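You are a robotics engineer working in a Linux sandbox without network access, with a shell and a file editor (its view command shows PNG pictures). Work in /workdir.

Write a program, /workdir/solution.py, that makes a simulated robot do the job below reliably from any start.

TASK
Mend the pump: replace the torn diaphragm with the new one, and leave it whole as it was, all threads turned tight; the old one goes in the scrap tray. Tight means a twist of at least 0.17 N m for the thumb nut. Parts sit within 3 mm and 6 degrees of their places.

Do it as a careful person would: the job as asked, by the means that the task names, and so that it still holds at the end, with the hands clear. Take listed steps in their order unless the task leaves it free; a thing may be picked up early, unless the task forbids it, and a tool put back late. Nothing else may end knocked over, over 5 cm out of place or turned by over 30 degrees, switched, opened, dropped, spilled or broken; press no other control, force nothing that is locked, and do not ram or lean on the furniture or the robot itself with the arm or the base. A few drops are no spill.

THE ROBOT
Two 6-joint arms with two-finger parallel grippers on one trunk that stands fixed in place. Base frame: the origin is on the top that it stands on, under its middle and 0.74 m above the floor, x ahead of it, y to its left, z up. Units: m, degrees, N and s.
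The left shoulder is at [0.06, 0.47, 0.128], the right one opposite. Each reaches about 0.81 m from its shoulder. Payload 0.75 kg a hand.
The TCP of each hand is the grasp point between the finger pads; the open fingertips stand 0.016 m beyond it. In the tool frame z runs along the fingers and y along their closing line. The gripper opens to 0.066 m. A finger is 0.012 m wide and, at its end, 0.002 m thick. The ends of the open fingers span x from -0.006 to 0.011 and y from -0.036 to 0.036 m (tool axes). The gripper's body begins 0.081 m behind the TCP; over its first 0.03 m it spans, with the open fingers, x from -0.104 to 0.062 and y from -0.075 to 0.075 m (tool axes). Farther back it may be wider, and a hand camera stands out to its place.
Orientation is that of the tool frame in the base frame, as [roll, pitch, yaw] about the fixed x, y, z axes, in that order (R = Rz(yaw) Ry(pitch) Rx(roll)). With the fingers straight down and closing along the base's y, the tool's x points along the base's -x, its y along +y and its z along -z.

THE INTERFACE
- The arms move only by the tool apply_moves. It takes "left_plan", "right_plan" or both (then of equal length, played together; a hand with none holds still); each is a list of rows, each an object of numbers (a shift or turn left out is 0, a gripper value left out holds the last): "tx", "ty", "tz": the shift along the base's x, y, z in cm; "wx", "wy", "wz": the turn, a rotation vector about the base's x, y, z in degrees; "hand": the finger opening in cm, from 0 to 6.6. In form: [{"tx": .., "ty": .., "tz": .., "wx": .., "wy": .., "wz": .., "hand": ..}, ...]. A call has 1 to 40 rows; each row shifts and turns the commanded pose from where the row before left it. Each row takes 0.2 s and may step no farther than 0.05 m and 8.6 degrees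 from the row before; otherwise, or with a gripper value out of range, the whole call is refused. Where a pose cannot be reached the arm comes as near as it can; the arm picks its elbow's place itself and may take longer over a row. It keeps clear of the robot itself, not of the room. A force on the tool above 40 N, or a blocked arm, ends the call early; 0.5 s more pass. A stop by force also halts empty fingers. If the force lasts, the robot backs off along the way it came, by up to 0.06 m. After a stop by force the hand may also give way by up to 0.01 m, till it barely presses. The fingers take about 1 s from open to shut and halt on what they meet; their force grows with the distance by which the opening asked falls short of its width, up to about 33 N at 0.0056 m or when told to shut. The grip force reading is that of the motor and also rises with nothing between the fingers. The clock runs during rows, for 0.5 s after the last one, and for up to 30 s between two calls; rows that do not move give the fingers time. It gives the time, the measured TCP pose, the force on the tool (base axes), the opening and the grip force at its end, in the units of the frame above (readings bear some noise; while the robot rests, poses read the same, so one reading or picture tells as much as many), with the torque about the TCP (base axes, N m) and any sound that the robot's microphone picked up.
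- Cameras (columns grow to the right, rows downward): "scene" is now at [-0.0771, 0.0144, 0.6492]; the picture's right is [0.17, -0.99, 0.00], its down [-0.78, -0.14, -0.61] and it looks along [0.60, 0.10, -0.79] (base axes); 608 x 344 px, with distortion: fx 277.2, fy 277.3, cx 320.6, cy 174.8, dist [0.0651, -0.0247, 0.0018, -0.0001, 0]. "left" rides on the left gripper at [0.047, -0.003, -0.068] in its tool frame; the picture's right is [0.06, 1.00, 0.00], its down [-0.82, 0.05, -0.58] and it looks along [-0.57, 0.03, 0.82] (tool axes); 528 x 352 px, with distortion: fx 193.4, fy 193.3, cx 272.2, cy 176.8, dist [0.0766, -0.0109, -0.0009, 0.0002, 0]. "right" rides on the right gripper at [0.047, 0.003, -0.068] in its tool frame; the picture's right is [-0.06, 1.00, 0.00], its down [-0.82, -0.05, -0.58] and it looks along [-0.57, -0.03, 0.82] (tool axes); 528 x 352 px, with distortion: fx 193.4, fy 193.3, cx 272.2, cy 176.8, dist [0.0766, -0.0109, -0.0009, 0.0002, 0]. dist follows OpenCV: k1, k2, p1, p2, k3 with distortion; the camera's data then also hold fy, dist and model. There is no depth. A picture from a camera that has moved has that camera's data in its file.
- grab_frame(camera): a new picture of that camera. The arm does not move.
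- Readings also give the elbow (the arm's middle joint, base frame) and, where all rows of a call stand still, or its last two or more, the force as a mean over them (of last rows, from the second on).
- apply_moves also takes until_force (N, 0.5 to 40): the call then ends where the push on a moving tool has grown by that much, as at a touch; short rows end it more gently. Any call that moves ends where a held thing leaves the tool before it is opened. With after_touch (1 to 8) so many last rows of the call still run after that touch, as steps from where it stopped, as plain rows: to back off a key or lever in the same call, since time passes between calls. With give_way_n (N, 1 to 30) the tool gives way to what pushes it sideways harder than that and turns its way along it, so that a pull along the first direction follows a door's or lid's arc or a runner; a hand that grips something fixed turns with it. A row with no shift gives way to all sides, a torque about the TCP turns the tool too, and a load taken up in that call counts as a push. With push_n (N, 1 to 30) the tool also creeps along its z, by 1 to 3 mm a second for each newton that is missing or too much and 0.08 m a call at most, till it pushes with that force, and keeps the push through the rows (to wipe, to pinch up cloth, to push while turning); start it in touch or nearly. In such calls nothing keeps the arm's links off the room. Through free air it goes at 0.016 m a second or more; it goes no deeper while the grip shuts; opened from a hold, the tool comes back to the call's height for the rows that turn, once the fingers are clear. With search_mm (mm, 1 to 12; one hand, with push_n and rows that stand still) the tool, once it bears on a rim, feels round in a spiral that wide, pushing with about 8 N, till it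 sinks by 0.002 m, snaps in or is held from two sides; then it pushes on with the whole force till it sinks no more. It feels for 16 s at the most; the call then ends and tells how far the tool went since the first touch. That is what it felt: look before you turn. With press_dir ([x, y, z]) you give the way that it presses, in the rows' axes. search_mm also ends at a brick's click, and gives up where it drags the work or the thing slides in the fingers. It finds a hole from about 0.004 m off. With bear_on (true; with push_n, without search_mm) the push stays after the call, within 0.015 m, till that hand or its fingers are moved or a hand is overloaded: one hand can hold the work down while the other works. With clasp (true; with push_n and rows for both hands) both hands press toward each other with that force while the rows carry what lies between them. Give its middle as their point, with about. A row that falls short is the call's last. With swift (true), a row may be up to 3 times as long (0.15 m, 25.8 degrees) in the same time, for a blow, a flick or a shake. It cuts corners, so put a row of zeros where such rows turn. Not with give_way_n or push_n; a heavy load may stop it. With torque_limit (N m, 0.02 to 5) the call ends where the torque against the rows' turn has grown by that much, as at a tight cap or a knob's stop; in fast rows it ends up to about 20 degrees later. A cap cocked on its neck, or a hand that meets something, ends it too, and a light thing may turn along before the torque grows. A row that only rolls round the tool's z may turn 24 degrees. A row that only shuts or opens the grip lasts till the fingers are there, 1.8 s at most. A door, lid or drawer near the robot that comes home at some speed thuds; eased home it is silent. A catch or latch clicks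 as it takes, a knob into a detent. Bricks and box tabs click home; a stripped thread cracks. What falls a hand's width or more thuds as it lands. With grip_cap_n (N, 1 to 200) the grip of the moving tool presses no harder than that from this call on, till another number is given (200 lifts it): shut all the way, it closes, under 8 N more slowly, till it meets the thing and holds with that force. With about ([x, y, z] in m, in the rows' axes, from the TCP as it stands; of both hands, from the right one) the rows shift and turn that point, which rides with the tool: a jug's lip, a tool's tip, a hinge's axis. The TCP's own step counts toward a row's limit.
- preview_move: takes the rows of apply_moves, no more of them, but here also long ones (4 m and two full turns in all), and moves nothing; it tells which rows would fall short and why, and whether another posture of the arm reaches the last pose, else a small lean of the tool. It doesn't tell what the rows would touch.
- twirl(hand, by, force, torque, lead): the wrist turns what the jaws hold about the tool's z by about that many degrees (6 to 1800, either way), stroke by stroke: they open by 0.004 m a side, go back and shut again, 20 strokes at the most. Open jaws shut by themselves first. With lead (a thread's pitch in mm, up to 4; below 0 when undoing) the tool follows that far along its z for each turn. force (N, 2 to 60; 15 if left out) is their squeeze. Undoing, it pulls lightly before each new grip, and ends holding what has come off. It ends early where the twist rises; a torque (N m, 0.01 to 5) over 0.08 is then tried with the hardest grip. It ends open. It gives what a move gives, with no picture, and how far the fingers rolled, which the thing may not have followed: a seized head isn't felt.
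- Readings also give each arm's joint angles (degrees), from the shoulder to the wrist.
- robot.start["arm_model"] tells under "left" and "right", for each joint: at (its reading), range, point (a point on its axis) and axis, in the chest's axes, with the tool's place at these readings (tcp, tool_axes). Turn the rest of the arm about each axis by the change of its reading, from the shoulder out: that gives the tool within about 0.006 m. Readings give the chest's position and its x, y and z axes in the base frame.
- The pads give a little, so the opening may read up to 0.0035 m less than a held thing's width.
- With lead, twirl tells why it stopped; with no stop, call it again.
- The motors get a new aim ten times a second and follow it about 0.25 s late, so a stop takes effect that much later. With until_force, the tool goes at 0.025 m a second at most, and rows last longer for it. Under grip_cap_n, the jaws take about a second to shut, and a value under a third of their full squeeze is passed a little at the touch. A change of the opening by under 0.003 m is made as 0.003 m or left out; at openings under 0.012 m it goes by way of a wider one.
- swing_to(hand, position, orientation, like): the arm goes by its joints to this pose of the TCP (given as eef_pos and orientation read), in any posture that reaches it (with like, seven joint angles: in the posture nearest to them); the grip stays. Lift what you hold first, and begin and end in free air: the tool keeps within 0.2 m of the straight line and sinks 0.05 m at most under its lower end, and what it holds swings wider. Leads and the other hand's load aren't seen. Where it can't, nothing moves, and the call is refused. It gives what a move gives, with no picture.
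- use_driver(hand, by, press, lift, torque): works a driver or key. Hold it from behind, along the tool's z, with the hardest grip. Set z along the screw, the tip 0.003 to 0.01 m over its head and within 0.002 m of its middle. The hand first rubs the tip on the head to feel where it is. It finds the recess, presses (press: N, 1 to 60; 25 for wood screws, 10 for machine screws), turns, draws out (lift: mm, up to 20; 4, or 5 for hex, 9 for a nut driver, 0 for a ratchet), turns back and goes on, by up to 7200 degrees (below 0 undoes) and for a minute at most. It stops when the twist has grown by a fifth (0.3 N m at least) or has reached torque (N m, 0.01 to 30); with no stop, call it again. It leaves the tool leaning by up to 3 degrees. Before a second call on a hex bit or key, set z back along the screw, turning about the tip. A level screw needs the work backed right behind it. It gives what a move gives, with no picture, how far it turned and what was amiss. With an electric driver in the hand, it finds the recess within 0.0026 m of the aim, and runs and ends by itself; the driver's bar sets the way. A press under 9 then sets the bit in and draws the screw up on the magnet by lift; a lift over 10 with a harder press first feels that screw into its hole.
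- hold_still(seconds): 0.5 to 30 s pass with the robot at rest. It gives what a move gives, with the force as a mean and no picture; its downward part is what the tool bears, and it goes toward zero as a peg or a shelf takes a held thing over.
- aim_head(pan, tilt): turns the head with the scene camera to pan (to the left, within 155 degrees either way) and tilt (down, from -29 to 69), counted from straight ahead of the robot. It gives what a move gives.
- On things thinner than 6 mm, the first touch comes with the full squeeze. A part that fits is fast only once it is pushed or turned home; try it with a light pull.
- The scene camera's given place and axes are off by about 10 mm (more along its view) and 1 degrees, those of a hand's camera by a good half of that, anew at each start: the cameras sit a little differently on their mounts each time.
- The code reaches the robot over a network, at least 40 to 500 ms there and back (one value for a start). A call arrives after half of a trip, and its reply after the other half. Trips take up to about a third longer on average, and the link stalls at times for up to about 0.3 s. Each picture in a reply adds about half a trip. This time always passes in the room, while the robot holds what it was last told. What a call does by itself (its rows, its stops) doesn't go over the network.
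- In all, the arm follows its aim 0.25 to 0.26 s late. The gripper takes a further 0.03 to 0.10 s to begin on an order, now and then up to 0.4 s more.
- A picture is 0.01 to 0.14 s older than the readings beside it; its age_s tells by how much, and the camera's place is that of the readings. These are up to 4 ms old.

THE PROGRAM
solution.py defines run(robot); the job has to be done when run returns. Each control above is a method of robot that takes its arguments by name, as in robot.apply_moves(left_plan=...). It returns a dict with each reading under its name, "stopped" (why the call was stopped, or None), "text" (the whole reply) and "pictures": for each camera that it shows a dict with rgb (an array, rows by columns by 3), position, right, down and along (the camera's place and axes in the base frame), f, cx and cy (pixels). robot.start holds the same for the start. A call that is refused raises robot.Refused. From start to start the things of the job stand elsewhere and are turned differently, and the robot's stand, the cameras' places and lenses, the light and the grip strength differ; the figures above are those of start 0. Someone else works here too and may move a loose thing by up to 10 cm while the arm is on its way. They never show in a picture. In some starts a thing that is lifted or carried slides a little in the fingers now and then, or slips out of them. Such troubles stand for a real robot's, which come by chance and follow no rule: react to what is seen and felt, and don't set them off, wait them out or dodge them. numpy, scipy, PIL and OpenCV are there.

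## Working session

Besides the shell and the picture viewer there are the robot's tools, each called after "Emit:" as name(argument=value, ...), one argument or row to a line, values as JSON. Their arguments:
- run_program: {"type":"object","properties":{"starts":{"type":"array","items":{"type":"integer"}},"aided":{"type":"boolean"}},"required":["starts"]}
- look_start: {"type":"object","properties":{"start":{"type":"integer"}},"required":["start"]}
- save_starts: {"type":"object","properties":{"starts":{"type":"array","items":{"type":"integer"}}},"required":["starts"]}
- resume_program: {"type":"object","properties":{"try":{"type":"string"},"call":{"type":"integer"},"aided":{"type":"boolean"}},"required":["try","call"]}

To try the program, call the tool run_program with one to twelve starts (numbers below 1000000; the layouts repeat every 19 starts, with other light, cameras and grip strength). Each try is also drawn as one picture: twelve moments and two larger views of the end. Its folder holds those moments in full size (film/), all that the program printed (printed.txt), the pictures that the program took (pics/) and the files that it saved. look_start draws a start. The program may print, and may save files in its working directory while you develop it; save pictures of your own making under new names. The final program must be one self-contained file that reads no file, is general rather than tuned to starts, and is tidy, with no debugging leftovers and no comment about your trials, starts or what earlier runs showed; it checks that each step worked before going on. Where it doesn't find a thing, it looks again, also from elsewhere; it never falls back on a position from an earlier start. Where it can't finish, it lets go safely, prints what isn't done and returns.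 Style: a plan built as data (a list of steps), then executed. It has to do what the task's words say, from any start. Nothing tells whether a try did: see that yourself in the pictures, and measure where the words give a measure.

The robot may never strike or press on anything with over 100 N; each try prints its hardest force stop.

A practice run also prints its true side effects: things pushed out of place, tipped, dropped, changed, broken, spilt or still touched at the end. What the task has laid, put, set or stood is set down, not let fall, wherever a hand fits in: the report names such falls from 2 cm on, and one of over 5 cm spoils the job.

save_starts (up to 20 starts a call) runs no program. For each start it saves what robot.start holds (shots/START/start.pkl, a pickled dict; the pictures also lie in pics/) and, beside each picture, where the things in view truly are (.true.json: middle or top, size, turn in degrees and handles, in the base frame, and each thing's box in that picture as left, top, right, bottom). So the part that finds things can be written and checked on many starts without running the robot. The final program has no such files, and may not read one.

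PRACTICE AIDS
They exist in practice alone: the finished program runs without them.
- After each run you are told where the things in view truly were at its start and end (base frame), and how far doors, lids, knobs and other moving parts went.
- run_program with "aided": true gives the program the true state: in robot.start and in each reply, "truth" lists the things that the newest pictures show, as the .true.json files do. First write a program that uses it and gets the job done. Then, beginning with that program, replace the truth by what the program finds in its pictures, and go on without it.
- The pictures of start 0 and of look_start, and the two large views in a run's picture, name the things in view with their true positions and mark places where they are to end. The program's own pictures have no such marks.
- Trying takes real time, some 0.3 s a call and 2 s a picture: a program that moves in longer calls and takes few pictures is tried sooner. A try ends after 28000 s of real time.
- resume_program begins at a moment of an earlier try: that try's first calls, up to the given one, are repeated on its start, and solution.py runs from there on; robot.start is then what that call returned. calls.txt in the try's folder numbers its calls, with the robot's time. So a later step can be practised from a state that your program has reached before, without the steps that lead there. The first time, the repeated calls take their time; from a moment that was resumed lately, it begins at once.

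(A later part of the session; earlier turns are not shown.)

```bash
cd /workdir; cat src/c_edges.py src/d_parts.py
```

```text
# ---------------------------------------------------------------- edge models

class Shape:
    """Boxes, cylinders and flat marks, with the points on their edges that a camera may see."""

    def __init__(self, *members):
        self.boxes, self.cylinders, self.flanks, self.edges = [], [], [], np.zeros((0, 14))
        for shape, offset in members:
            self.boxes += [(centre + offset, half) for centre, half in shape.boxes]
            self.cylinders += [(centre + offset, *rest) for centre, *rest in shape.cylinders]
            self.flanks += [(centre + offset, *rest) for centre, *rest in shape.flanks]
            self.edges = np.vstack([self.edges, shape.edges + np.r_[offset, np.zeros(11)]])

    def add_edge(self, points, along, face_a, face_b, rounding=0.0, crease=True):
        columns = [np.broadcast_to(c, (len(points), np.shape(c)[-1]))
                   for c in (points, along, face_a, face_b, [rounding, crease])]
        self.edges = np.vstack([self.edges, np.hstack(columns)])
        return self

    def box(self, half_x, half_y, foot, top, counts, rounding=0.0, edges="tbv", creases="tbv"):
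        """Edges are t(op), b(ottom) and v(ertical); those without a crease show only in outline."""
        centre, half = UP * (foot + top) / 2, np.array([half_x, half_y, (top - foot) / 2])
        self.boxes.append((centre, half))
        for a, side_b, side_c in product(range(3), (-1, 1), (-1, 1)):
            face_b, face_c = side_b * AXES[(a + 1) % 3], side_c * AXES[(a + 2) % 3]
            sort = "v" if a == 2 else "t" if (face_b + face_c)[2] > 0 else "b"
            if sort in edges:
                shares = np.linspace(-1, 1, counts[a] + 2)[1:-1, None]
                points = centre + (face_b + face_c) * (half - rounding) + shares * AXES[a] * half
                self.add_edge(points, AXES[a], face_b, face_c, rounding, sort in creases)
        return self

    def ring(self, centre, radius, count, face=UP, rim=False):
        outward = at(0, circle(1, count))
        return self.add_edge(centre + radius * outward, np.cross(UP, outward), face, outward if rim else face)

    def cylinder(self, centre, radius, half, axis=2, rim=0, flank=0):
        centre = np.array(centre, float)
        self.cylinders.append((centre, radius, half, axis))
        if flank:
            self.flanks.append((centre, radius, half, flank))
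        for face in (UP, -UP) if rim else ():
            self.ring(centre + face * half, radius, rim, face, True)
        return self

    def line(self, a, b, count, face=UP):
        along = np.subtract(b, a)
        return self.add_edge(np.linspace(a, b, count + 2)[1:-1], along / np.linalg.norm(along), face, face)

    def solids(self):
        """Centre, half size and rounding of boxes that enclose the shape."""
        return [(centre, half, 0.0) for centre, half in self.boxes] + [
            (centre, np.where(AXES[axis], max(half - 0.4 * radius, 0), 0), radius)
            for centre, radius, half, axis in self.cylinders]

    def outline(self, eye):
        """Points and directions of the edges that face the eye."""
        points, along, face_a, face_b, rounding, crease = np.split(self.edges, [3, 6, 9, 12, 13], 1)
        sight = eye - points
        sees_a, sees_b = (sight * face_a).sum(1) > 0, (sight * face_b).sum(1) > 0
        outward = np.cross(along, sight)
        outward *= np.sign((outward * (face_a + face_b)).sum(1))[:, None]
        outward /= np.linalg.norm(outward, axis=1)[:, None] + 1e-12
        both = sees_a & sees_b
        shown = (sees_a ^ sees_b) | (both & (crease[:, 0] > 0))
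        points = [(points + rounding * np.where(both[:, None], (face_a + face_b) * 0.707, outward))[shown]]
        along = [along[shown]]
        for centre, radius, half, count in self.flanks:
            toward = (eye - centre) * (1 - UP)
            near = radius / (np.linalg.norm(toward) + 1e-9)
            for side in (-1, 1) if near < 0.66 else ():
                touch = near * (near * toward + side * np.sqrt(1 - near ** 2) * np.cross(UP, toward))
                points.append(centre + touch + np.linspace(-half, half, count + 2)[1:-1, None] * UP)
                along.append(np.tile(UP, (count, 1)))
        return np.vstack(points), np.vstack(along)

    def hides(self, eye, points, grow=-0.0004):
        """Which of the points lie in or behind this shape, seen from the eye."""
        ray = points - eye
        ray = np.where(np.abs(ray) < 1e-9, 1e-9, ray)
        end, hidden = 1 - 0.0012 / np.linalg.norm(ray, axis=1), np.zeros(len(points), bool)
        for centre, half in self.boxes:
            a, b = (centre - half - grow - eye) / ray, (centre + half + grow - eye) / ray
            enter, leave = np.minimum(a, b).max(1), np.maximum(a, b).min(1)
            hidden |= (enter < leave) & (enter < end) & (leave > 0)
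        for centre, radius, half, axis in self.cylinders:
            flat, offset = 1 - AXES[axis], eye - centre
            square, mixed = ray ** 2 @ flat, ray @ (offset * flat)
            root = np.sqrt(np.maximum(mixed ** 2 - square * (offset ** 2 @ flat - (radius + grow) ** 2), 0))
            a, b = (-half - grow - offset[axis]) / ray[:, axis], (half + grow - offset[axis]) / ray[:, axis]
            enter = np.maximum((-mixed - root) / square, np.minimum(a, b))
            leave = np.minimum((-mixed + root) / square, np.maximum(a, b))
            hidden |= (enter < leave) & (enter < end) & (leave > 0)
        return hidden


def visible_edges(view, shape, pose, covers):
    """Points, pixels and pixel normals of the edges of a shape at a pose in the camera's frame."""
    eye = inv(pose)[:3, 3]
    points, along = shape.outline(eye)
    seen = carry(pose, points)
    pixels = view.project(seen)
    tangent = view.project(carry(pose, points + 1e-4 * along)) - pixels
    length = np.linalg.norm(tangent, axis=1)
    keep = (seen[:, 2] > 0.015) & (pixels > 3).all(1) & (pixels < (view.width - 4, view.height - 4)).all(1)
    keep &= (length * seen[:, 2] > 0.25e-4 * view.picture["f"]) & ~shape.hides(eye, points)
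    for cover, cover_pose in covers:
        keep &= ~cover.hides(inv(cover_pose)[:3, 3], carry(inv(cover_pose), seen), 0.0005)
    keep[keep] = view.mask[tuple(np.rint(pixels[keep]).astype(int).T[::-1])] == 0
    return points[keep], pixels[keep], tangent[keep, ::-1] * (1, -1) / length[keep, None]


def nearest_edges(image, pixels, normals, reach):
    """Along each normal, the offset and strength of the likeliest edge in the picture."""
    steps = np.arange(-reach - 1.5, reach + 1.51, 0.5)
    lines = pixels[:, None] + steps[:, None] * normals[:, None]
    profile = sum(cv2.remap(image, (lines + k * normals[:, None, ::-1] * (1, -1)).astype(np.float32), None,
                            cv2.INTER_CUBIC, borderMode=cv2.BORDER_REPLICATE) for k in (-1, 0, 1)) / 3
    slope = np.linalg.norm(profile[:, 2:] - profile[:, :-2], axis=2)
    left, middle, right, steps = slope[:, :-2], slope[:, 1:-1], slope[:, 2:], steps[2:-2]
    score = ((middle >= left) & (middle > right)) * np.sqrt(middle) * np.exp(-0.5 * (steps / (0.8 * reach)) ** 2)
    pick = np.arange(len(pixels)), score.argmax(1)
    curve = np.minimum(left[pick] - 2 * middle[pick] + right[pick], -1e-6)
    offsets = steps[pick[1]] + 0.5 * np.clip(0.5 * (left[pick] - right[pick]) / curve, -1, 1)
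    return offsets, middle[pick] * (score[pick] > 0)


def slopes(function, size):
    """Jacobian at zero."""
    value = function(np.zeros(size))
    return np.stack([(function(step) - value) * 1e5 for step in np.eye(size) * 1e-5], -1)


Fit = namedtuple("Fit", "quality pose information")


def fit_edges(view, shape, pose, guess, spread, reaches, covers):
    """Move a shape from a pose on to the picture's edges, held by a guess with its covariance."""
    hold = np.linalg.inv(spread)
    for reach in reaches:
        points, pixels, normals = visible_edges(view, shape, pose, covers)
        if len(points) < 20:
            return Fit(0.0, pose, None)
        offsets, strengths = nearest_edges(view.image, pixels, normals, reach)
        moves = slopes(lambda step: (view.project(carry(pose @ twist(step), points)) * normals).sum(1), 6)
        step, strayed = np.zeros(6), untwist(inv(guess) @ pose)
        for scale in (0.9, 0.5, 0.3, 0.3):
            misses = (offsets - moves @ step) / max(scale * reach, 0.4)
            weighted = moves.T * ramp(strengths, 2, 12) / (1 + misses ** 2) ** 2
            step = np.linalg.solve(weighted @ moves + hold, weighted @ offsets - hold @ strayed)
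        pose = pose @ twist(step)
    return Fit(np.mean((np.abs(offsets - moves @ step) < 0.8) & (strengths > 4)), pose, weighted @ moves)


def measure(view, shape, guess, spread, covers=(), pinned=None, tries=16, reach=8, enough=0.9):
    """The best fit from several starts; pinned points are known to show near where the guess has them."""
    scatter = spread
    if pinned is not None:
        moves = slopes(lambda step: view.project(carry(guess @ twist(step), pinned)).ravel(), 6)
        scatter = np.linalg.inv(np.linalg.inv(spread) + moves.T @ moves / 2.0 ** 2)
    chance, best = np.random.default_rng(0), Fit(0.0, guess, None)
    for attempt in range(tries):
        start = guess @ twist(np.linalg.cholesky(scatter) @ chance.normal(size=6) * (attempt > 1))
        reaches = [r for r in (24, 16, 11, 8, 6, 4, 3, 2, 1.5, 1.5) if r <= (reach if attempt % 2 else reach / 2)]
        best = max(best, fit_edges(view, shape, start, guess, spread, reaches, covers), key=lambda fit: fit.quality)
        if attempt and best.quality > enough - 0.02 * min(attempt, 8):
            break
    return best


# ---------------------------------------------------------------- the things
# Each thing's frame has its origin under its middle. The pump's x runs along the arrow on its head.

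STUD, STUD_TIP = 0.0185, 0.149
DIAPHRAGM_SEAT, HEAD_SEAT = UP * 0.098, UP * 0.110
NUT_SEATS = [np.array([side * STUD, side * STUD, 0.138]) for side in (-1, 1)]
THREAD_LENGTH, THREAD_TURNS, NUT_TOP = 0.005, 6.25, 0.017
DISCS = circle(0.0107, 4)


def stand_shape():
    shape = Shape().box(0.0745, 0.0545, 0, 0.012, (30, 22, 2), 0.001, edges="tb")
    shape.box(0.04, 0.0295, 0.012, 0.036, (16, 12, 4), 0.002, creases="b")
    shape.cylinder((0, 0, 0.055), 0.017, 0.019, flank=8)
    shape.box(0.024, 0.024, 0.074, 0.098, (12, 12, 5), 0.0015, creases="")
    for x, y, _ in NUT_SEATS:
        shape.cylinder((x, y, 0.123), 0.0025, 0.025, flank=12)
    return shape


def diaphragm_shape():
    shape = Shape().box(0.027, 0.027, 0.0107, 0.012, (14, 14, 1), edges="tb", creases="b")
    shape.box(0.027, 0.027, 0, 0.0107, (10, 10, 2), edges="bv", creases="")
    for centre in at(0.012, DISCS):
        shape.ring(centre, 0.004, 12)
    return shape


def head_shape():
    shape = Shape().box(0.027, 0.027, 0, 0.028, (14, 14, 7), creases="t")
    for side in (-1, 1):
        shape.cylinder((side * 0.038, 0, 0.014), 0.006, 0.011, axis=0)
        shape.ring((side * STUD, side * STUD, 0.028), 0.0033, 12)
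        arrow = at(0.028, [(-0.0122, 0), (-0.0122, 0.002), (0.0025, 0.002), (0.0025, 0.0057), (0.0128, 0)])
        for a, b, count in zip(arrow, arrow[1:], (1, 6, 1, 4)):
            shape.line(a * (1, side, 1), b * (1, side, 1), count)
    return shape


def nut_shape():
    shape = Shape().cylinder((0, 0, 0.0109), 0.012, 0.0051, rim=32, flank=4)
    shape.cylinder((0, 0, 0.003), 0.006, 0.003, rim=14, flank=2)
    return shape.ring(UP * NUT_TOP, 0.00265, 12).ring(UP * 0, 0.00265, 12, -UP)


def tray_shape():
    end, side = (Shape().box(*half, 0, 0.03, (0, 0, 0), edges="") for half in ((0.002, 0.06), (0.075, 0.002)))
    return Shape(*((wall, s * offset) for wall, offset in ((end, AXES[0] * 0.073), (side, AXES[1] * 0.058))
                   for s in (-1, 1)))


def arrow_cues(top):
    shaft = at(top, [(-0.009, 0), (-0.004, 0), (0.001, 0), (0.005, 0), (0.008, 0)])
    return [Cue("shade", shaft, at(top, border(0.012, 0.011, 3)[::2]), 0.1, 0.9),
            Cue("shade", at(top, [(0.004, 0.003), (0.004, -0.003)]),
                at(top, [(-0.007, 0.004), (-0.007, -0.004)]), -0.5, 0.6)]


def square_cues(top):
    inside = at(top, border(0.023, 0.023, 4))
    return [Cue("ground", at(top, border(0.034, 0.034, 4)), inside, 0.2, 0.9), Cue("dark", inside, None, -0.3, 0.8)]


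def disc_cues():
    plain = at(0.012, border(0.02, 0.02, 2), circle(0.015, 8)[1::2])
    return [Cue("shade", at(0.012, [disc]), plain, 0.1, 0.6) for disc in DISCS]


def on_leaflet(across, heights):
    return np.array([(x, -0.0965 + 0.137 * z / 0.265, z) for x in across for z in heights])


def leaflet_cues():
    across, upward = np.linspace(-0.19, 0.19, 9), (0.04, 0.09, 0.14, 0.19, 0.24)
    return [Cue("white", on_leaflet(across, upward), None, 0.05, 0.7),
            Cue("green", at(0, np.c_[across, np.full(9, -0.112)]), on_leaflet(across, [0.012]), -0.2, 1),
            Cue("white", on_leaflet(across, [0.252]), on_leaflet(across, [0.285]), -0.3, 0.8)] + [
        Cue("white", on_leaflet([s * 0.198], upward), on_leaflet([s * 0.225], upward), -0.4, 0.9) for s in (-1, 1)]


def sample(view, pose, points):
    """Log colours of the picture at points of a thing whose pose is in the camera's frame."""
    pixels = view.project(carry(pose, points))[None].astype(np.float32)
    return np.log(cv2.remap(view.image, pixels, None, cv2.INTER_LINEAR, borderMode=cv2.BORDER_REPLICATE)[0] + 8)


def arrow_shown(view, pose):
    """How clearly the head's arrow points along x."""
    wings = at(0.028, [(0.0038, 0.0033), (0.0038, -0.0033), (-0.011, 0.0012), (-0.011, -0.0012)])
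    return sample(view, pose, wings).mean()


def holes_shown(view, pose):
    """How clearly the diaphragm's holes lie on the diagonal of the studs."""
    total = 0
    for x, y, _ in NUT_SEATS:
        around = np.median(sample(view, pose, at(0.012, circle(0.0052, 12, (x, y)))), axis=0)
        inside = sample(view, pose, at(0.012, circle(0.001, 4, (x, y)), circle(0.0024, 12, (x, y))))
        total += np.linalg.norm(inside - around, axis=1).mean()
    return total


def bore_shown(view, pose):
    """How clearly the nut's bore shows in whichever end faces the camera."""
    eye = inv(pose)[:3, 3]
    height = NUT_TOP * (eye[2] > 0)
    if abs(eye[2] - height) < 0.25 * np.linalg.norm(eye):
        return 0
    around = np.median(sample(view, pose, at(height, circle(0.0045, 12))).mean(1))
    return ramp(around - sample(view, pose, at(height, circle(0.0012, 6))).mean(), 0.1, 0.9)


def nut_cues():
    return [Cue("yellow", at(0.012, circle(0.007, 8)), at(0.012, circle(0.02, 12)), 0.1, 0.9),
            Cue("metal", at(NUT_TOP, circle(0.006, 8)), at(NUT_TOP, circle(0.018, 12)), -0.1, 0.5)]


# yaws: tried by the search; alike: turns that only `mark` tells apart; same: turns that change nothing;
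# grasps: the hand's yaws on it; tilts: the ways in which it can lie;
# middle: the height in it that the pads take; depth: how far that is beyond the TCP.
Kind = namedtuple("Kind", "shape cues yaws alike mark same grasps tilts width opening middle depth")
ANY_YAW = range(0, 360, 30)
NUT = Kind(nut_shape(), nut_cues(), [0], [0], bore_shown, ANY_YAW, ANY_YAW, [0, 45, 90, 180],
           0.023, 0.042, 0.011, 0.009)
DIAPHRAGM = Kind(diaphragm_shape(), disc_cues() + square_cues(0.012), range(0, 90, 10), [0, 90], holes_shown,
                 [0, 180], [0, 90, 180, 270], [0], 0.054, 0.066, 0.006, 0.013)
HEAD = Kind(head_shape(), arrow_cues(0.028) + square_cues(0.028), range(0, 360, 10), [0, 180], arrow_shown,
            [0], [0, 180], [0], 0.054, 0.066, 0.014, 0.013)
STAND, TRAY, TRAY_FLOOR = stand_shape(), tray_shape(), 0.004
PUMP_CUES = arrow_cues(0.138) + [
    Cue("metal", at(0.1545, circle(0.008, 8, seat[:2])), at(0.138, circle(0.004, 4, seat[:2] * (1, -1))), 0, 0.9)
    for seat in NUT_SEATS] + [
    Cue("white", at(0.012, border(0.066, 0.046, 4)), None, 0, 0.8),
    Cue("green", at(0.012, border(0.088, 0.068, 4)), None, 0.1, 0.9),
    Cue("blue", at(0.036, border(0.033, 0.023, 4)), None, 0, 0.5)]
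TRAY_CUES = [Cue("red", at(0.03, border(0.07, 0.055, 5)), None, 0.1, 1),
             Cue("red", at(0.03, border(0.072, 0.057, 8)), at(0.03, border(0.079, 0.064, 8)), 0, 1)]


def facing(kind, view, pose):
    """Of the turns that leave a thing's outline the same, the one that its marks speak for."""
    return max((upright(UP * 0, yaw) for yaw in kind.alike), key=lambda turned: kind.mark(view, pose @ turned))


def heights(kind, pose):
    return carry(pose, kind.shape.edges[:, :3])[:, 2]


def lying(kind, place, yaw=0.0, tilt=0.0):
    """The pose of a thing that is tipped toward a yaw and touches the ground, with its middle over a place."""
    tipped = pitched(tilt) @ frame(-UP * kind.middle)
    return upright(place, yaw) @ shifted(tipped, -UP * heights(kind, tipped).min())


def likeliest_lie(views, place):
    """The pose of a nut near a place on the ground, by its silhouette and its bore in several views."""
    lies = [lying(NUT, place, yaw, tilt) for tilt in NUT.tilts for yaw in (range(0, 360, 15) if tilt % 180 else [0])]
    step, scores, poses = 0.0008, np.zeros(len(lies)), None
    wide, narrow = (level_grid(place[:2], cells, step, place[2] + NUT.middle) for cells in (42, 28))
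    for view in views:
        yellow, shown = top_view([view], "yellow", wide)
        eye, results = view.place[:3, 3], []
        beyond = eye + 1.5 * (narrow.reshape(-1, 3) - eye)
        for lie in lies:
            figure = NUT.shape.hides(carry(inv(lie), eye), carry(inv(lie), beyond), 0).reshape(narrow.shape[:2])
            match = cv2.matchTemplate(shown * (2 * yellow - 1), figure.astype(np.float32), cv2.TM_CCORR)
            _, area, _, cell = cv2.minMaxLoc(match)
            pose = shifted(lie, np.r_[np.subtract(cell, 14) * step, 0])
            results.append((area * step ** 2 / 450e-6 + 0.1 * bore_shown(view, inv(view.place) @ pose), pose))
        if max(score for score, _ in results) > 0.5:
            scores, poses = scores + [score for score, _ in results], [pose for _, pose in results]
    return None if poses is None else poses[scores.argmax()]


class Thing:
    """A part of the pump: on its seat there, in a hand, or loose at a pose."""

    def __init__(self, name, kind, seat=None):
        self.name, self.kind, self.seat, self.home = name, kind, seat, seat
        self.pose, self.sure, self.laid, self.views = None, False, False, []

    def place(self, pose=None, seat=None, sure=False):
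        """Note where it has got to; what was seen of it before no longer holds."""
        self.pose, self.seat, self.sure, self.laid, self.views = pose, seat, sure, sure, []

    @property
    def tilt(self):
        return min(self.kind.tilts, key=lambda tilt: abs(tilt - lean_of(self.pose)))

    @property
    def centre(self):
        """A frame at its middle, upright whichever way it lies."""
        return self.pose @ frame(UP * self.kind.middle) @ pitched(-self.tilt)
```

```bash
cd /workdir; cat src/e_arm.py src/f_room.py
```

```text
# ---------------------------------------------------------------- an arm

JOINTS = [0, 1, 3, 4, 5, 6]


class Chain:
    """The kinematics of an arm's six moving joints, in radians."""

    def __init__(self, start, side):
        model = start["arm_model"][side]
        chest = frame(start["chest position"], np.array(start["chest axes"]).T)
        self.zero, self.limits = np.radians(model["at"])[JOINTS], np.radians(model["range"])[JOINTS]
        self.points = carry(chest, np.array(model["point"])[JOINTS])
        axes = np.array(model["axis"])[JOINTS] @ chest[:3, :3].T
        self.axes = axes / np.linalg.norm(axes, axis=1)[:, None]
        self.tool = chest @ frame(model["tcp"], Rotation.from_matrix(np.array(model["tool_axes"]).T).as_matrix())
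        self.shoulder = self.points[1]
        self.anticlockwise = -np.sign(self.axes[5] @ self.tool[:3, 2])

    def links(self, joints):
        """The tool's pose, and a point on each joint with its axis."""
        moved, points, axes = np.eye(4), [], []
        for point, axis, angle in zip(self.points, self.axes, joints - self.zero):
            points.append(carry(moved, point))
            axes.append(moved[:3, :3] @ axis)
            rotation = turn(axis * angle)
            moved = moved @ frame(point - rotation @ point, rotation)
        return moved @ self.tool, np.array(points), np.array(axes)

    def pose(self, joints):
        return self.links(joints)[0]

    def jacobian(self, joints):
        pose, points, axes = self.links(joints)
        return pose, np.vstack([np.cross(axes, pose[:3, 3] - points).T, axes.T])

    def solve(self, pose, joints):
        for _ in range(30):
            reached, moves = self.jacobian(joints)
            step = np.linalg.solve(moves.T @ moves + 1e-6 * np.eye(6), moves.T @ apart(pose, reached))
            joints = joints + step * 0.4 / max(np.abs(step).max(), 0.4)
            if np.abs(step).max() < 1e-5:
                break
        return joints

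    def bearing(self, place):
        return np.degrees(np.arctan2(*(place - self.shoulder)[1::-1]))

    def posture(self, pose):
        """Joints with the elbow up that reach a pose with some room to spare, or None."""
        wrist = carry(pose, np.array([0, 0, -0.2]))
        if not 0.2 < np.linalg.norm(wrist - self.shoulder) < 0.597:
            return None
        joints = np.radians([self.bearing(wrist) * self.axes[0, 2], 10, 90, 0, 80, 0])
        joints[5] = np.radians(wrap(yaw_of(pose) - yaw_of(self.pose(joints)))) * self.anticlockwise
        joints = self.solve(pose, joints)
        low, high = self.limits.T + np.radians([[6], [-6]])
        folded = joints[4] > np.radians(113) and abs(joints[5]) > np.pi / 2
        fits = np.all((low < joints) & (joints < high)) and not folded
        return joints if fits and np.abs(apart(pose, self.pose(joints))).max() < 1e-3 else None


class Calibration:
    """Kalman filter for what an arm's readings miss.

    Its state: joint offsets, the camera's place on the tool, and the poses of the pump and of one loose thing.
    """
    SLOTS = {"pump": slice(12, 18), "loose": slice(18, 24)}

    def __init__(self, chain, mount):
        self.chain, self.nominal_mount = chain, mount
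        self.anchors = dict.fromkeys(self.SLOTS, np.eye(4))
        self.state = np.zeros(24)
        self.spread = np.diag(np.r_[0.015, 0.015, 0.015, 0.04, 0.04, 0.04, [0.005] * 3, [0.008] * 3, [0] * 12] ** 2)

    def tool(self, joints):
        return self.chain.pose(joints + self.state[:6])

    def mount(self):
        return self.nominal_mount @ twist(self.state[6:12])

    def place(self, slot):
        return self.anchors[slot] @ twist(self.state[self.SLOTS[slot]])

    def expect(self, slot, pose, height_error, lean_error):
        """Start afresh with an upright thing near this pose."""
        part = self.SLOTS[slot]
        self.anchors = {**self.anchors, slot: pose}
        self.state[part], self.spread[part], self.spread[:, part] = 0, 0, 0
        self.spread[part, part] = np.diag(np.array([0.02, 0.02, height_error, lean_error, lean_error, 0.15]) ** 2)

    def linearise(self, slot, joints, state):
        """A slot's pose in the camera's frame (None: the tool's), its slopes, and what the state can't explain."""
        def seen(x):
            in_camera = inv(self.nominal_mount @ twist(x[6:12]))
            if slot is None:
                return in_camera
            return in_camera @ inv(self.chain.pose(joints + x[:6])) @ self.anchors[slot] @ twist(x[self.SLOTS[slot]])
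        pose = seen(state)
        lever = np.eye(6)
        lever[:3, 3:] = -np.cross(AXES, (inv(pose) @ inv(self.mount()))[:3, 3]).T
        wobble = lever @ np.diag(np.repeat([0.0004, 0.0015], 3) ** 2) @ lever.T * (1 if slot else 0.01)
        return pose, slopes(lambda step: untwist(inv(pose) @ seen(state + step)), 24), wobble

    def predict(self, slot, joints):
        pose, moves, wobble = self.linearise(slot, joints, self.state)
        return pose, moves @ self.spread @ moves.T + wobble

    def update(self, slot, joints, fit):
        state = self.state
        for _ in range(3):
            pose, moves, wobble = self.linearise(slot, joints, state)
            noise = np.linalg.inv(fit.information + np.eye(6)) + wobble
            gain = self.spread @ moves.T @ np.linalg.inv(moves @ self.spread @ moves.T + noise)
            state = self.state + gain @ (untwist(inv(pose) @ fit.pose) + moves @ (state - self.state))
        kept = np.eye(24) - gain @ moves
        self.state, self.spread = state, kept @ self.spread @ kept.T + gain @ noise @ gain.T


class Friction:
    """Kalman filter for how far each soft joint rests from its command: a sag, and a lag either way."""
    LAG = np.radians([0.15, 0.90, 0.47, 0.11, 0.15, 0.10])

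    def __init__(self):
        self.state = np.r_[np.radians([0, -1, -0.25, 0, 0, 0]), self.LAG]
        self.spread = np.diag(np.radians([0.1, 0.3, 0.3, 0.15, 0.15, 0.1, 0.03, 0.1, 0.07, 0.03, 0.03, 0.03]) ** 2)

    def lead(self, way):
        return self.state[:6] + way * self.state[6:]

    def learn(self, way, travel, lead):
        far = np.abs(travel).max()
        self.spread += np.diag(np.r_[0.0003 + min(far, 0.5) * np.array([8, 20, 15, 12, 12, 6]) / 1000,
                                     (0.005 + 0.15 * min(far, 1)) * self.LAG] ** 2)
        for joint in np.flatnonzero(way):
            moves = np.r_[np.eye(6)[joint], np.eye(6)[joint] * way]
            miss = lead[joint] - moves @ self.state
            if abs(travel[joint]) > np.radians(0.08) or miss * way[joint] > 0:
                gain = self.spread @ moves / (moves @ self.spread @ moves + np.radians(0.05) ** 2)
                self.state += gain * miss
                self.spread -= np.outer(gain, moves @ self.spread)
        self.state[6:] = np.clip(self.state[6:], 0.5 * self.LAG, 1.6 * self.LAG)


def finger_corners(gap, side):
    """Corners of a finger that the hand's camera sees, in the tool's frame."""
    corners = [(0.0088, 0, 0.016), (-0.00105, 0, 0.016), (-0.02317, 0.00619, -0.045),
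               (0.00883, 0.0017, 0.016), (0.01704, 0.0199, -0.025)]
    return (corners + AXES[1] * gap / 2) * (1, side, 1)


def fingers_shape(gap):
    shape = Shape()
    for side in (-1, 1):
        corners = finger_corners(gap, side)
        for a, b, count in ((0, 1, 8), (1, 2, 40), (3, 4, 30)):
            shape.line(corners[a], corners[b], count, np.array([1, 0, -1.0]))
    return shape


class Arm:
    """Moves one arm to where it truly is meant to be, and takes its pictures."""

    def __init__(self, robot, side):
        self.robot, self.side = robot, side
        self.chain, self.friction = Chain(robot.start, side), Friction()
        camera = View(robot.start["pictures"][side]).place
        self.calibration = Calibration(self.chain, inv(self.read_pose(robot.start)) @ camera)
        self.load = self.grip = self.command = None
        self.way = np.zeros(6)
        self.read(robot.start)

    def read_pose(self, reply):
        axes = Rotation.from_euler("xyz", reply[self.side + "_orientation"], degrees=True).as_matrix()
        return frame(reply[self.side + "_eef_pos"], axes)

    def read(self, reply):
        joints = np.radians(reply[self.side + "_joint angles"])[JOINTS]
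        self.joints = (joints + self.chain.solve(self.read_pose(reply), joints)) / 2
        self.gap = reply[self.side + "_finger_gap"]
        self.lift, self.twist = reply[self.side + "_force"][2], reply[self.side + "_torque"][2]

    @property
    def pose(self):
        return self.calibration.tool(self.joints)

    def posture(self, pose):
        joints = self.chain.posture(pose)
        return None if joints is None else joints - self.calibration.state[:6]

    def take_command(self):
        """Give the arm a known command where it stands; at the start and after a stop it has none."""
        if self.command is None:
            command = self.joints + self.friction.lead(0)
            pose = self.chain.pose(command)
            self.read(self.robot.swing_to(
                hand=self.side, position=pose[:3, 3].tolist(), like=np.insert(np.degrees(command), 2, 0).tolist(),
                orientation=Rotation.from_matrix(pose[:3, :3]).as_euler("xyz", degrees=True).tolist()))
            self.command, self.way = command, np.zeros(6)

    def play(self, commands, opening=None, **options):
        """Run through joint commands, one a row. Returns False if a torque limit ended the call."""
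        poses = [self.chain.pose(command) for command in [self.command, *commands]]
        rows = [dict(zip(("tx", "ty", "tz", "wx", "wy", "wz"), (apart(b, a) * np.repeat([100, 180 / np.pi], 3)).tolist()))
                for a, b in zip(poses, poses[1:])]
        if opening is not None:
            rows = [dict(row, hand=100 * opening) for row in rows]
        for first in range(0, len(rows), 40):
            self.command = None
            reply = self.robot.apply_moves(**{self.side + "_plan": rows[first:first + 40]}, **options)
            self.read(reply)
            if self.load and self.gap < self.load.kind.width - 0.008:
                raise Lost(f"the {self.load.name} left the fingers")
            if reply["stopped"] and "torque_limit" in options:
                return False
            if reply["stopped"]:
                raise Setback(f"the {self.side} arm was stopped: {reply['stopped']}")
        self.command = commands[-1]
        return True

    def follow(self, path, free=True):
        """Lead each joint along a path by its sag and its lag; in free air, learn both on arrival."""
        self.take_command()
        before, aim, way, commands = self.joints, self.joints, np.zeros(6), []
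        for joints in path:
            moving = np.abs(joints - aim) > np.radians(0.025)
            way, aim = np.where(moving, np.sign(joints - aim), way), np.where(moving, joints, aim)
            commands.append(np.where(way, aim + self.friction.lead(way), self.command))
        self.play(commands + commands[-1:] * 2)
        self.way = np.where(way, way, self.way)
        if free:
            self.friction.learn(way, self.joints - before, self.command - self.joints)

    def sweep(self, joints):
        """Go to a posture with all joints turning evenly."""
        poses = [self.chain.pose(q) for q in np.linspace(self.joints, joints, 9)]
        steps = np.array([apart(b, a) for a, b in zip(poses, poses[1:])])
        rows = 8 * max(np.linalg.norm(steps[:, :3], axis=1).max() / 0.025,
                       np.linalg.norm(steps[:, 3:], axis=1).max() / np.radians(6))
        self.follow(np.linspace(self.joints, joints, int(rows) + 2)[1:])

    def move(self, pose, step=0.012, free=True):
        """Go to a nearby pose in a straight line."""
        start, offsets = self.pose, self.calibration.state[:6]
        way = apart(pose, start)
        rows = int(max(np.linalg.norm(way[:3]) / step, np.linalg.norm(way[3:]) / np.radians(5))) + 1
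        path = [self.joints + offsets]
        for row in range(rows):
            path.append(self.chain.solve(between(start, pose, (row + 1) / rows), path[-1]))
        self.follow(path[1:] - offsets, free)

    def settle(self, pose, level=0.0004, height=0.0012):
        """Creep on to a pose, sparing the two stiff joints where the wrist can make up for them."""
        allowed = np.r_[level, level, height, [np.radians(0.4)] * 3]
        for _ in range(6):
            reached, moves = self.chain.jacobian(self.joints + self.calibration.state[:6])
            miss, moves = apart(pose, reached) / allowed, moves / allowed[:, None]
            if np.linalg.norm(miss) < 1.4:
                return
            options = []
            for stiff in ((), (1,), (2,), (1, 2)):
                used, step = [0, *stiff, 3, 4, 5], np.zeros(6)
                step[used] = np.linalg.lstsq(moves[:, used], miss, rcond=None)[0]
                jolt = sum(np.sum((moves[:, j] * np.radians(0.05 if step[j] * self.way[j] > 0 else 0.12)) ** 2)
                           for j in stiff)
                options.append((np.sum((moves @ step - miss) ** 2) + jolt, step))
            self.follow([self.joints + min(options, key=lambda option: option[0])[1]])

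    def lower(self, pose, push=6):
        """Go straight down to a pose in short steps. Returns how far above it the hand came to bear."""
        aim = height = self.pose[2, 3] - pose[2, 3]
        idle = max(self.lift, 0)
        while height > 0.0015 and height - aim < 0.007 and self.lift < idle + push + 3:
            aim = max(aim - 0.0035, 0) if aim > 0.0015 else aim - 0.002
            self.move(shifted(pose, UP * aim), 0.02, free=False)
            height, idle = self.pose[2, 3] - pose[2, 3], min(idle, max(self.lift, 0))
        return height

    def fingers(self, opening, force=None):
        """Set the fingers, with the joints eased so that the hand neither presses nor creeps."""
        self.take_command()
        self.play([self.joints + self.friction.lead(0)])
        self.way = np.zeros(6)
        self.play([self.command] * 2, opening, **({"grip_cap_n": force} if force else {}))

    def roll(self, angle, opening=None, **options):
        """Turn the last joint alone to an angle, in degrees anticlockwise from above."""
        self.take_command()
        goal = np.r_[self.command[:5], np.radians(angle) * self.chain.anticlockwise]
        rows = int(abs(goal[5] - self.command[5]) / np.radians(23)) + 1
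        first = [self.command] * (opening is not None)
        return self.play(first + list(np.linspace(self.command, goal, rows + 1)[1:]), opening, **options)

    @property
    def rolled(self):
        return np.degrees(self.joints[5]) * self.chain.anticlockwise

    def look(self):
        """A picture from the hand, with the fingers masked."""
        picture = self.robot.grab_frame(camera=self.side)["pictures"][self.side]
        mount = self.calibration.mount()
        view = View(picture, self.pose @ mount)
        for side, edge in ((-1, 0), (1, view.width)):
            tip, far_tip, root, ridge_tip, ridge = view.project(carry(inv(mount), finger_corners(self.gap, side)))
            root = far_tip + (root - far_tip) * (view.height - far_tip[1]) / (root[1] - far_tip[1])
            knee = ridge_tip + (ridge - ridge_tip) * 35 / max(ridge[1] - ridge_tip[1], 12)
            corners = [ridge_tip, tip, far_tip, root, (edge, view.height), (edge, knee[1] - 8), knee]
            cv2.fillPoly(view.mask, [np.rint(corners).astype(np.int32)], 1)
        view.mask = cv2.dilate(view.mask, np.ones((7, 7), np.uint8))
        return view

    def covers(self):
        """What the hand holds, as it stands before the camera."""
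        return [(self.load.kind.shape, inv(self.calibration.mount()) @ self.grip)] if self.load else []

    def observe(self, view, slot, shape, pinned=None, least=0.6, tries=16):
        """Fit a shape where the calibration expects it, and learn from a good fit."""
        guess, spread = self.calibration.predict(slot, self.joints)
        fit = measure(view, shape, guess, spread, self.covers(), pinned, tries)
        if fit.quality >= least:
            self.calibration.update(slot, self.joints, fit)
        return fit if fit.quality >= least else None


# ---------------------------------------------------------------- keeping clear

Block = namedtuple("Block", "pose centre half rounding")
BENCH = Block(np.eye(4), -UP, np.array([9, 9, 1.0]), 0.0)
POLE = [Block(np.eye(4), UP * 0.02, UP * 0.02, 0.058),
        Block(frame((-0.095, 0, 0.345), turn((0, -0.333, 0))), np.zeros(3), UP * 0.29, 0.038)]


def leaflet_blocks(pose):
    board = pose @ frame((0, -0.028, 0.1325), turn((-0.477, 0, 0)))
    return [Block(board, np.array([0, 0.03, 0]), np.array([0.21, 0.03, 0.149]), 0.02),
            Block(pose, UP * 0.01, np.array([0.21, 0.0965, 0.01]), 0.02)]


def shell(low, high):
    """Points on the faces of a box."""
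    axes = [np.linspace(a, b, int((b - a) / 0.014) + 2) for a, b in zip(low, high)]
    points = np.array(list(product(*axes)))
    return points[(np.isclose(points, low) | np.isclose(points, high)).any(1)]


GRIPPER = np.vstack([shell((-0.03, -0.076, -0.103), (0.03, 0.076, -0.068)),
                     shell((0.03, -0.014, -0.092), (0.063, 0.014, -0.064)),
                     shell((-0.108, -0.026, -0.145), (-0.03, 0.026, -0.09)),
                     shell((-0.033, -0.033, -0.2), (0.033, 0.033, -0.1))])
FINGER = np.vstack([np.linspace(a, b, 7) for a, b in (
    ((0.009, 0.003, 0.016), (0.028, 0.034, -0.06)), ((-0.002, 0.003, 0.016), (-0.028, 0.034, -0.06)),
    ((0.003, 0, 0.016), (0, 0, -0.06)))])


def clearances(arm, postures, blocks, gap=0.066):
    """For each posture, the least distance from the arm, its hand and its load to the blocks."""
    hand = [GRIPPER] + [(FINGER + AXES[1] * gap / 2) * (1, side, 1) for side in (-1, 1)]
    for centre, half, rounding in arm.load.kind.shape.solids() if arm.load else ():
        hand.append(carry(arm.grip, shell(centre - half - 0.8 * rounding, centre + half + 0.8 * rounding)))
    hand, bodies = np.vstack(hand), []
    for joints in postures:
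        pose, points, _ = arm.chain.links(joints + arm.calibration.state[:6])
        bodies.append(np.vstack([carry(pose, hand), *np.linspace(points[1:4], points[2:5], 10)]))
    bodies, thickness = np.array(bodies), np.r_[np.zeros(len(hand)), np.full(30, 0.035)]
    least = np.full(len(bodies), np.inf)
    for pose, centre, half, rounding in blocks:
        beyond = np.abs(carry(inv(pose), bodies) - centre) - half
        distance = np.linalg.norm(np.maximum(beyond, 0), axis=2) + np.minimum(beyond.max(2), 0)
        least = np.minimum(least, (distance - thickness).min(1) - rounding)
    return least


def raised(arm, joints, height, reach):
    """A posture with the same roll, the fingers down, at least so high and at most so far out."""
    place = arm.chain.pose(joints)[:3, 3]
    outward = (place - arm.chain.shoulder) * (1, 1, 0)
    lifted = np.r_[place[:2], max(place[2], height)]
    for inward in np.arange(max(1 - reach / np.linalg.norm(outward), 0), 0.7, 0.04):
        posture = arm.chain.posture(fingers_down(lifted - outward * inward, arm.chain.bearing(place)))
        if posture is not None:
            return np.r_[posture[:5], joints[5]]
    return joints


def best_route(arm, goal, blocks):
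    """Postures that lead up, over and down to the goal, as clear and as short as may be."""
    start, options = arm.joints, [[goal]]
    for height, reach in [(h, 0.6) for h in (0.09, 0.14, 0.21, 0.26, 0.33)] + [(0.22, 0.3), (0.33, 0.3)]:
        up, over = raised(arm, start, min(height, 0.22), 0.6), raised(arm, goal, min(height, 0.22), 0.6)
        a, b = raised(arm, start, height, reach), raised(arm, goal, height, reach)
        options += [[up, a, *middle, b, over, goal] for middle in ([], [np.r_[a[:5], b[5]]], [np.r_[b[:5], a[5]]])]
    best = (np.inf, None)
    for route in options:
        legs = [(a, b) for a, b in zip([start] + route, route) if np.abs(b - a).max() > 0.02 or b is goal]
        lengths = [np.linalg.norm((b - a) * (0.45, 0.45, 0.35, 0.2, 0.2, 0.1)) for a, b in legs]
        cost = sum(lengths) + 0.03 * len(legs)
        if cost < best[0]:
            postures = np.vstack([np.linspace(*leg, int(length / 0.02) + 2) for leg, length in zip(legs, lengths)])
            room = clearances(arm, postures, blocks + [BENCH._replace(rounding=0.025)], arm.gap)
            cost += np.sum(ramp(room, 0.03, -0.07) ** 2) * 20
            if cost < best[0] and room.min() > min(0.003, room[0] - 0.003, room[-1] - 0.003):
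                best = (cost, [b for _, b in legs])
    return best[1]
```

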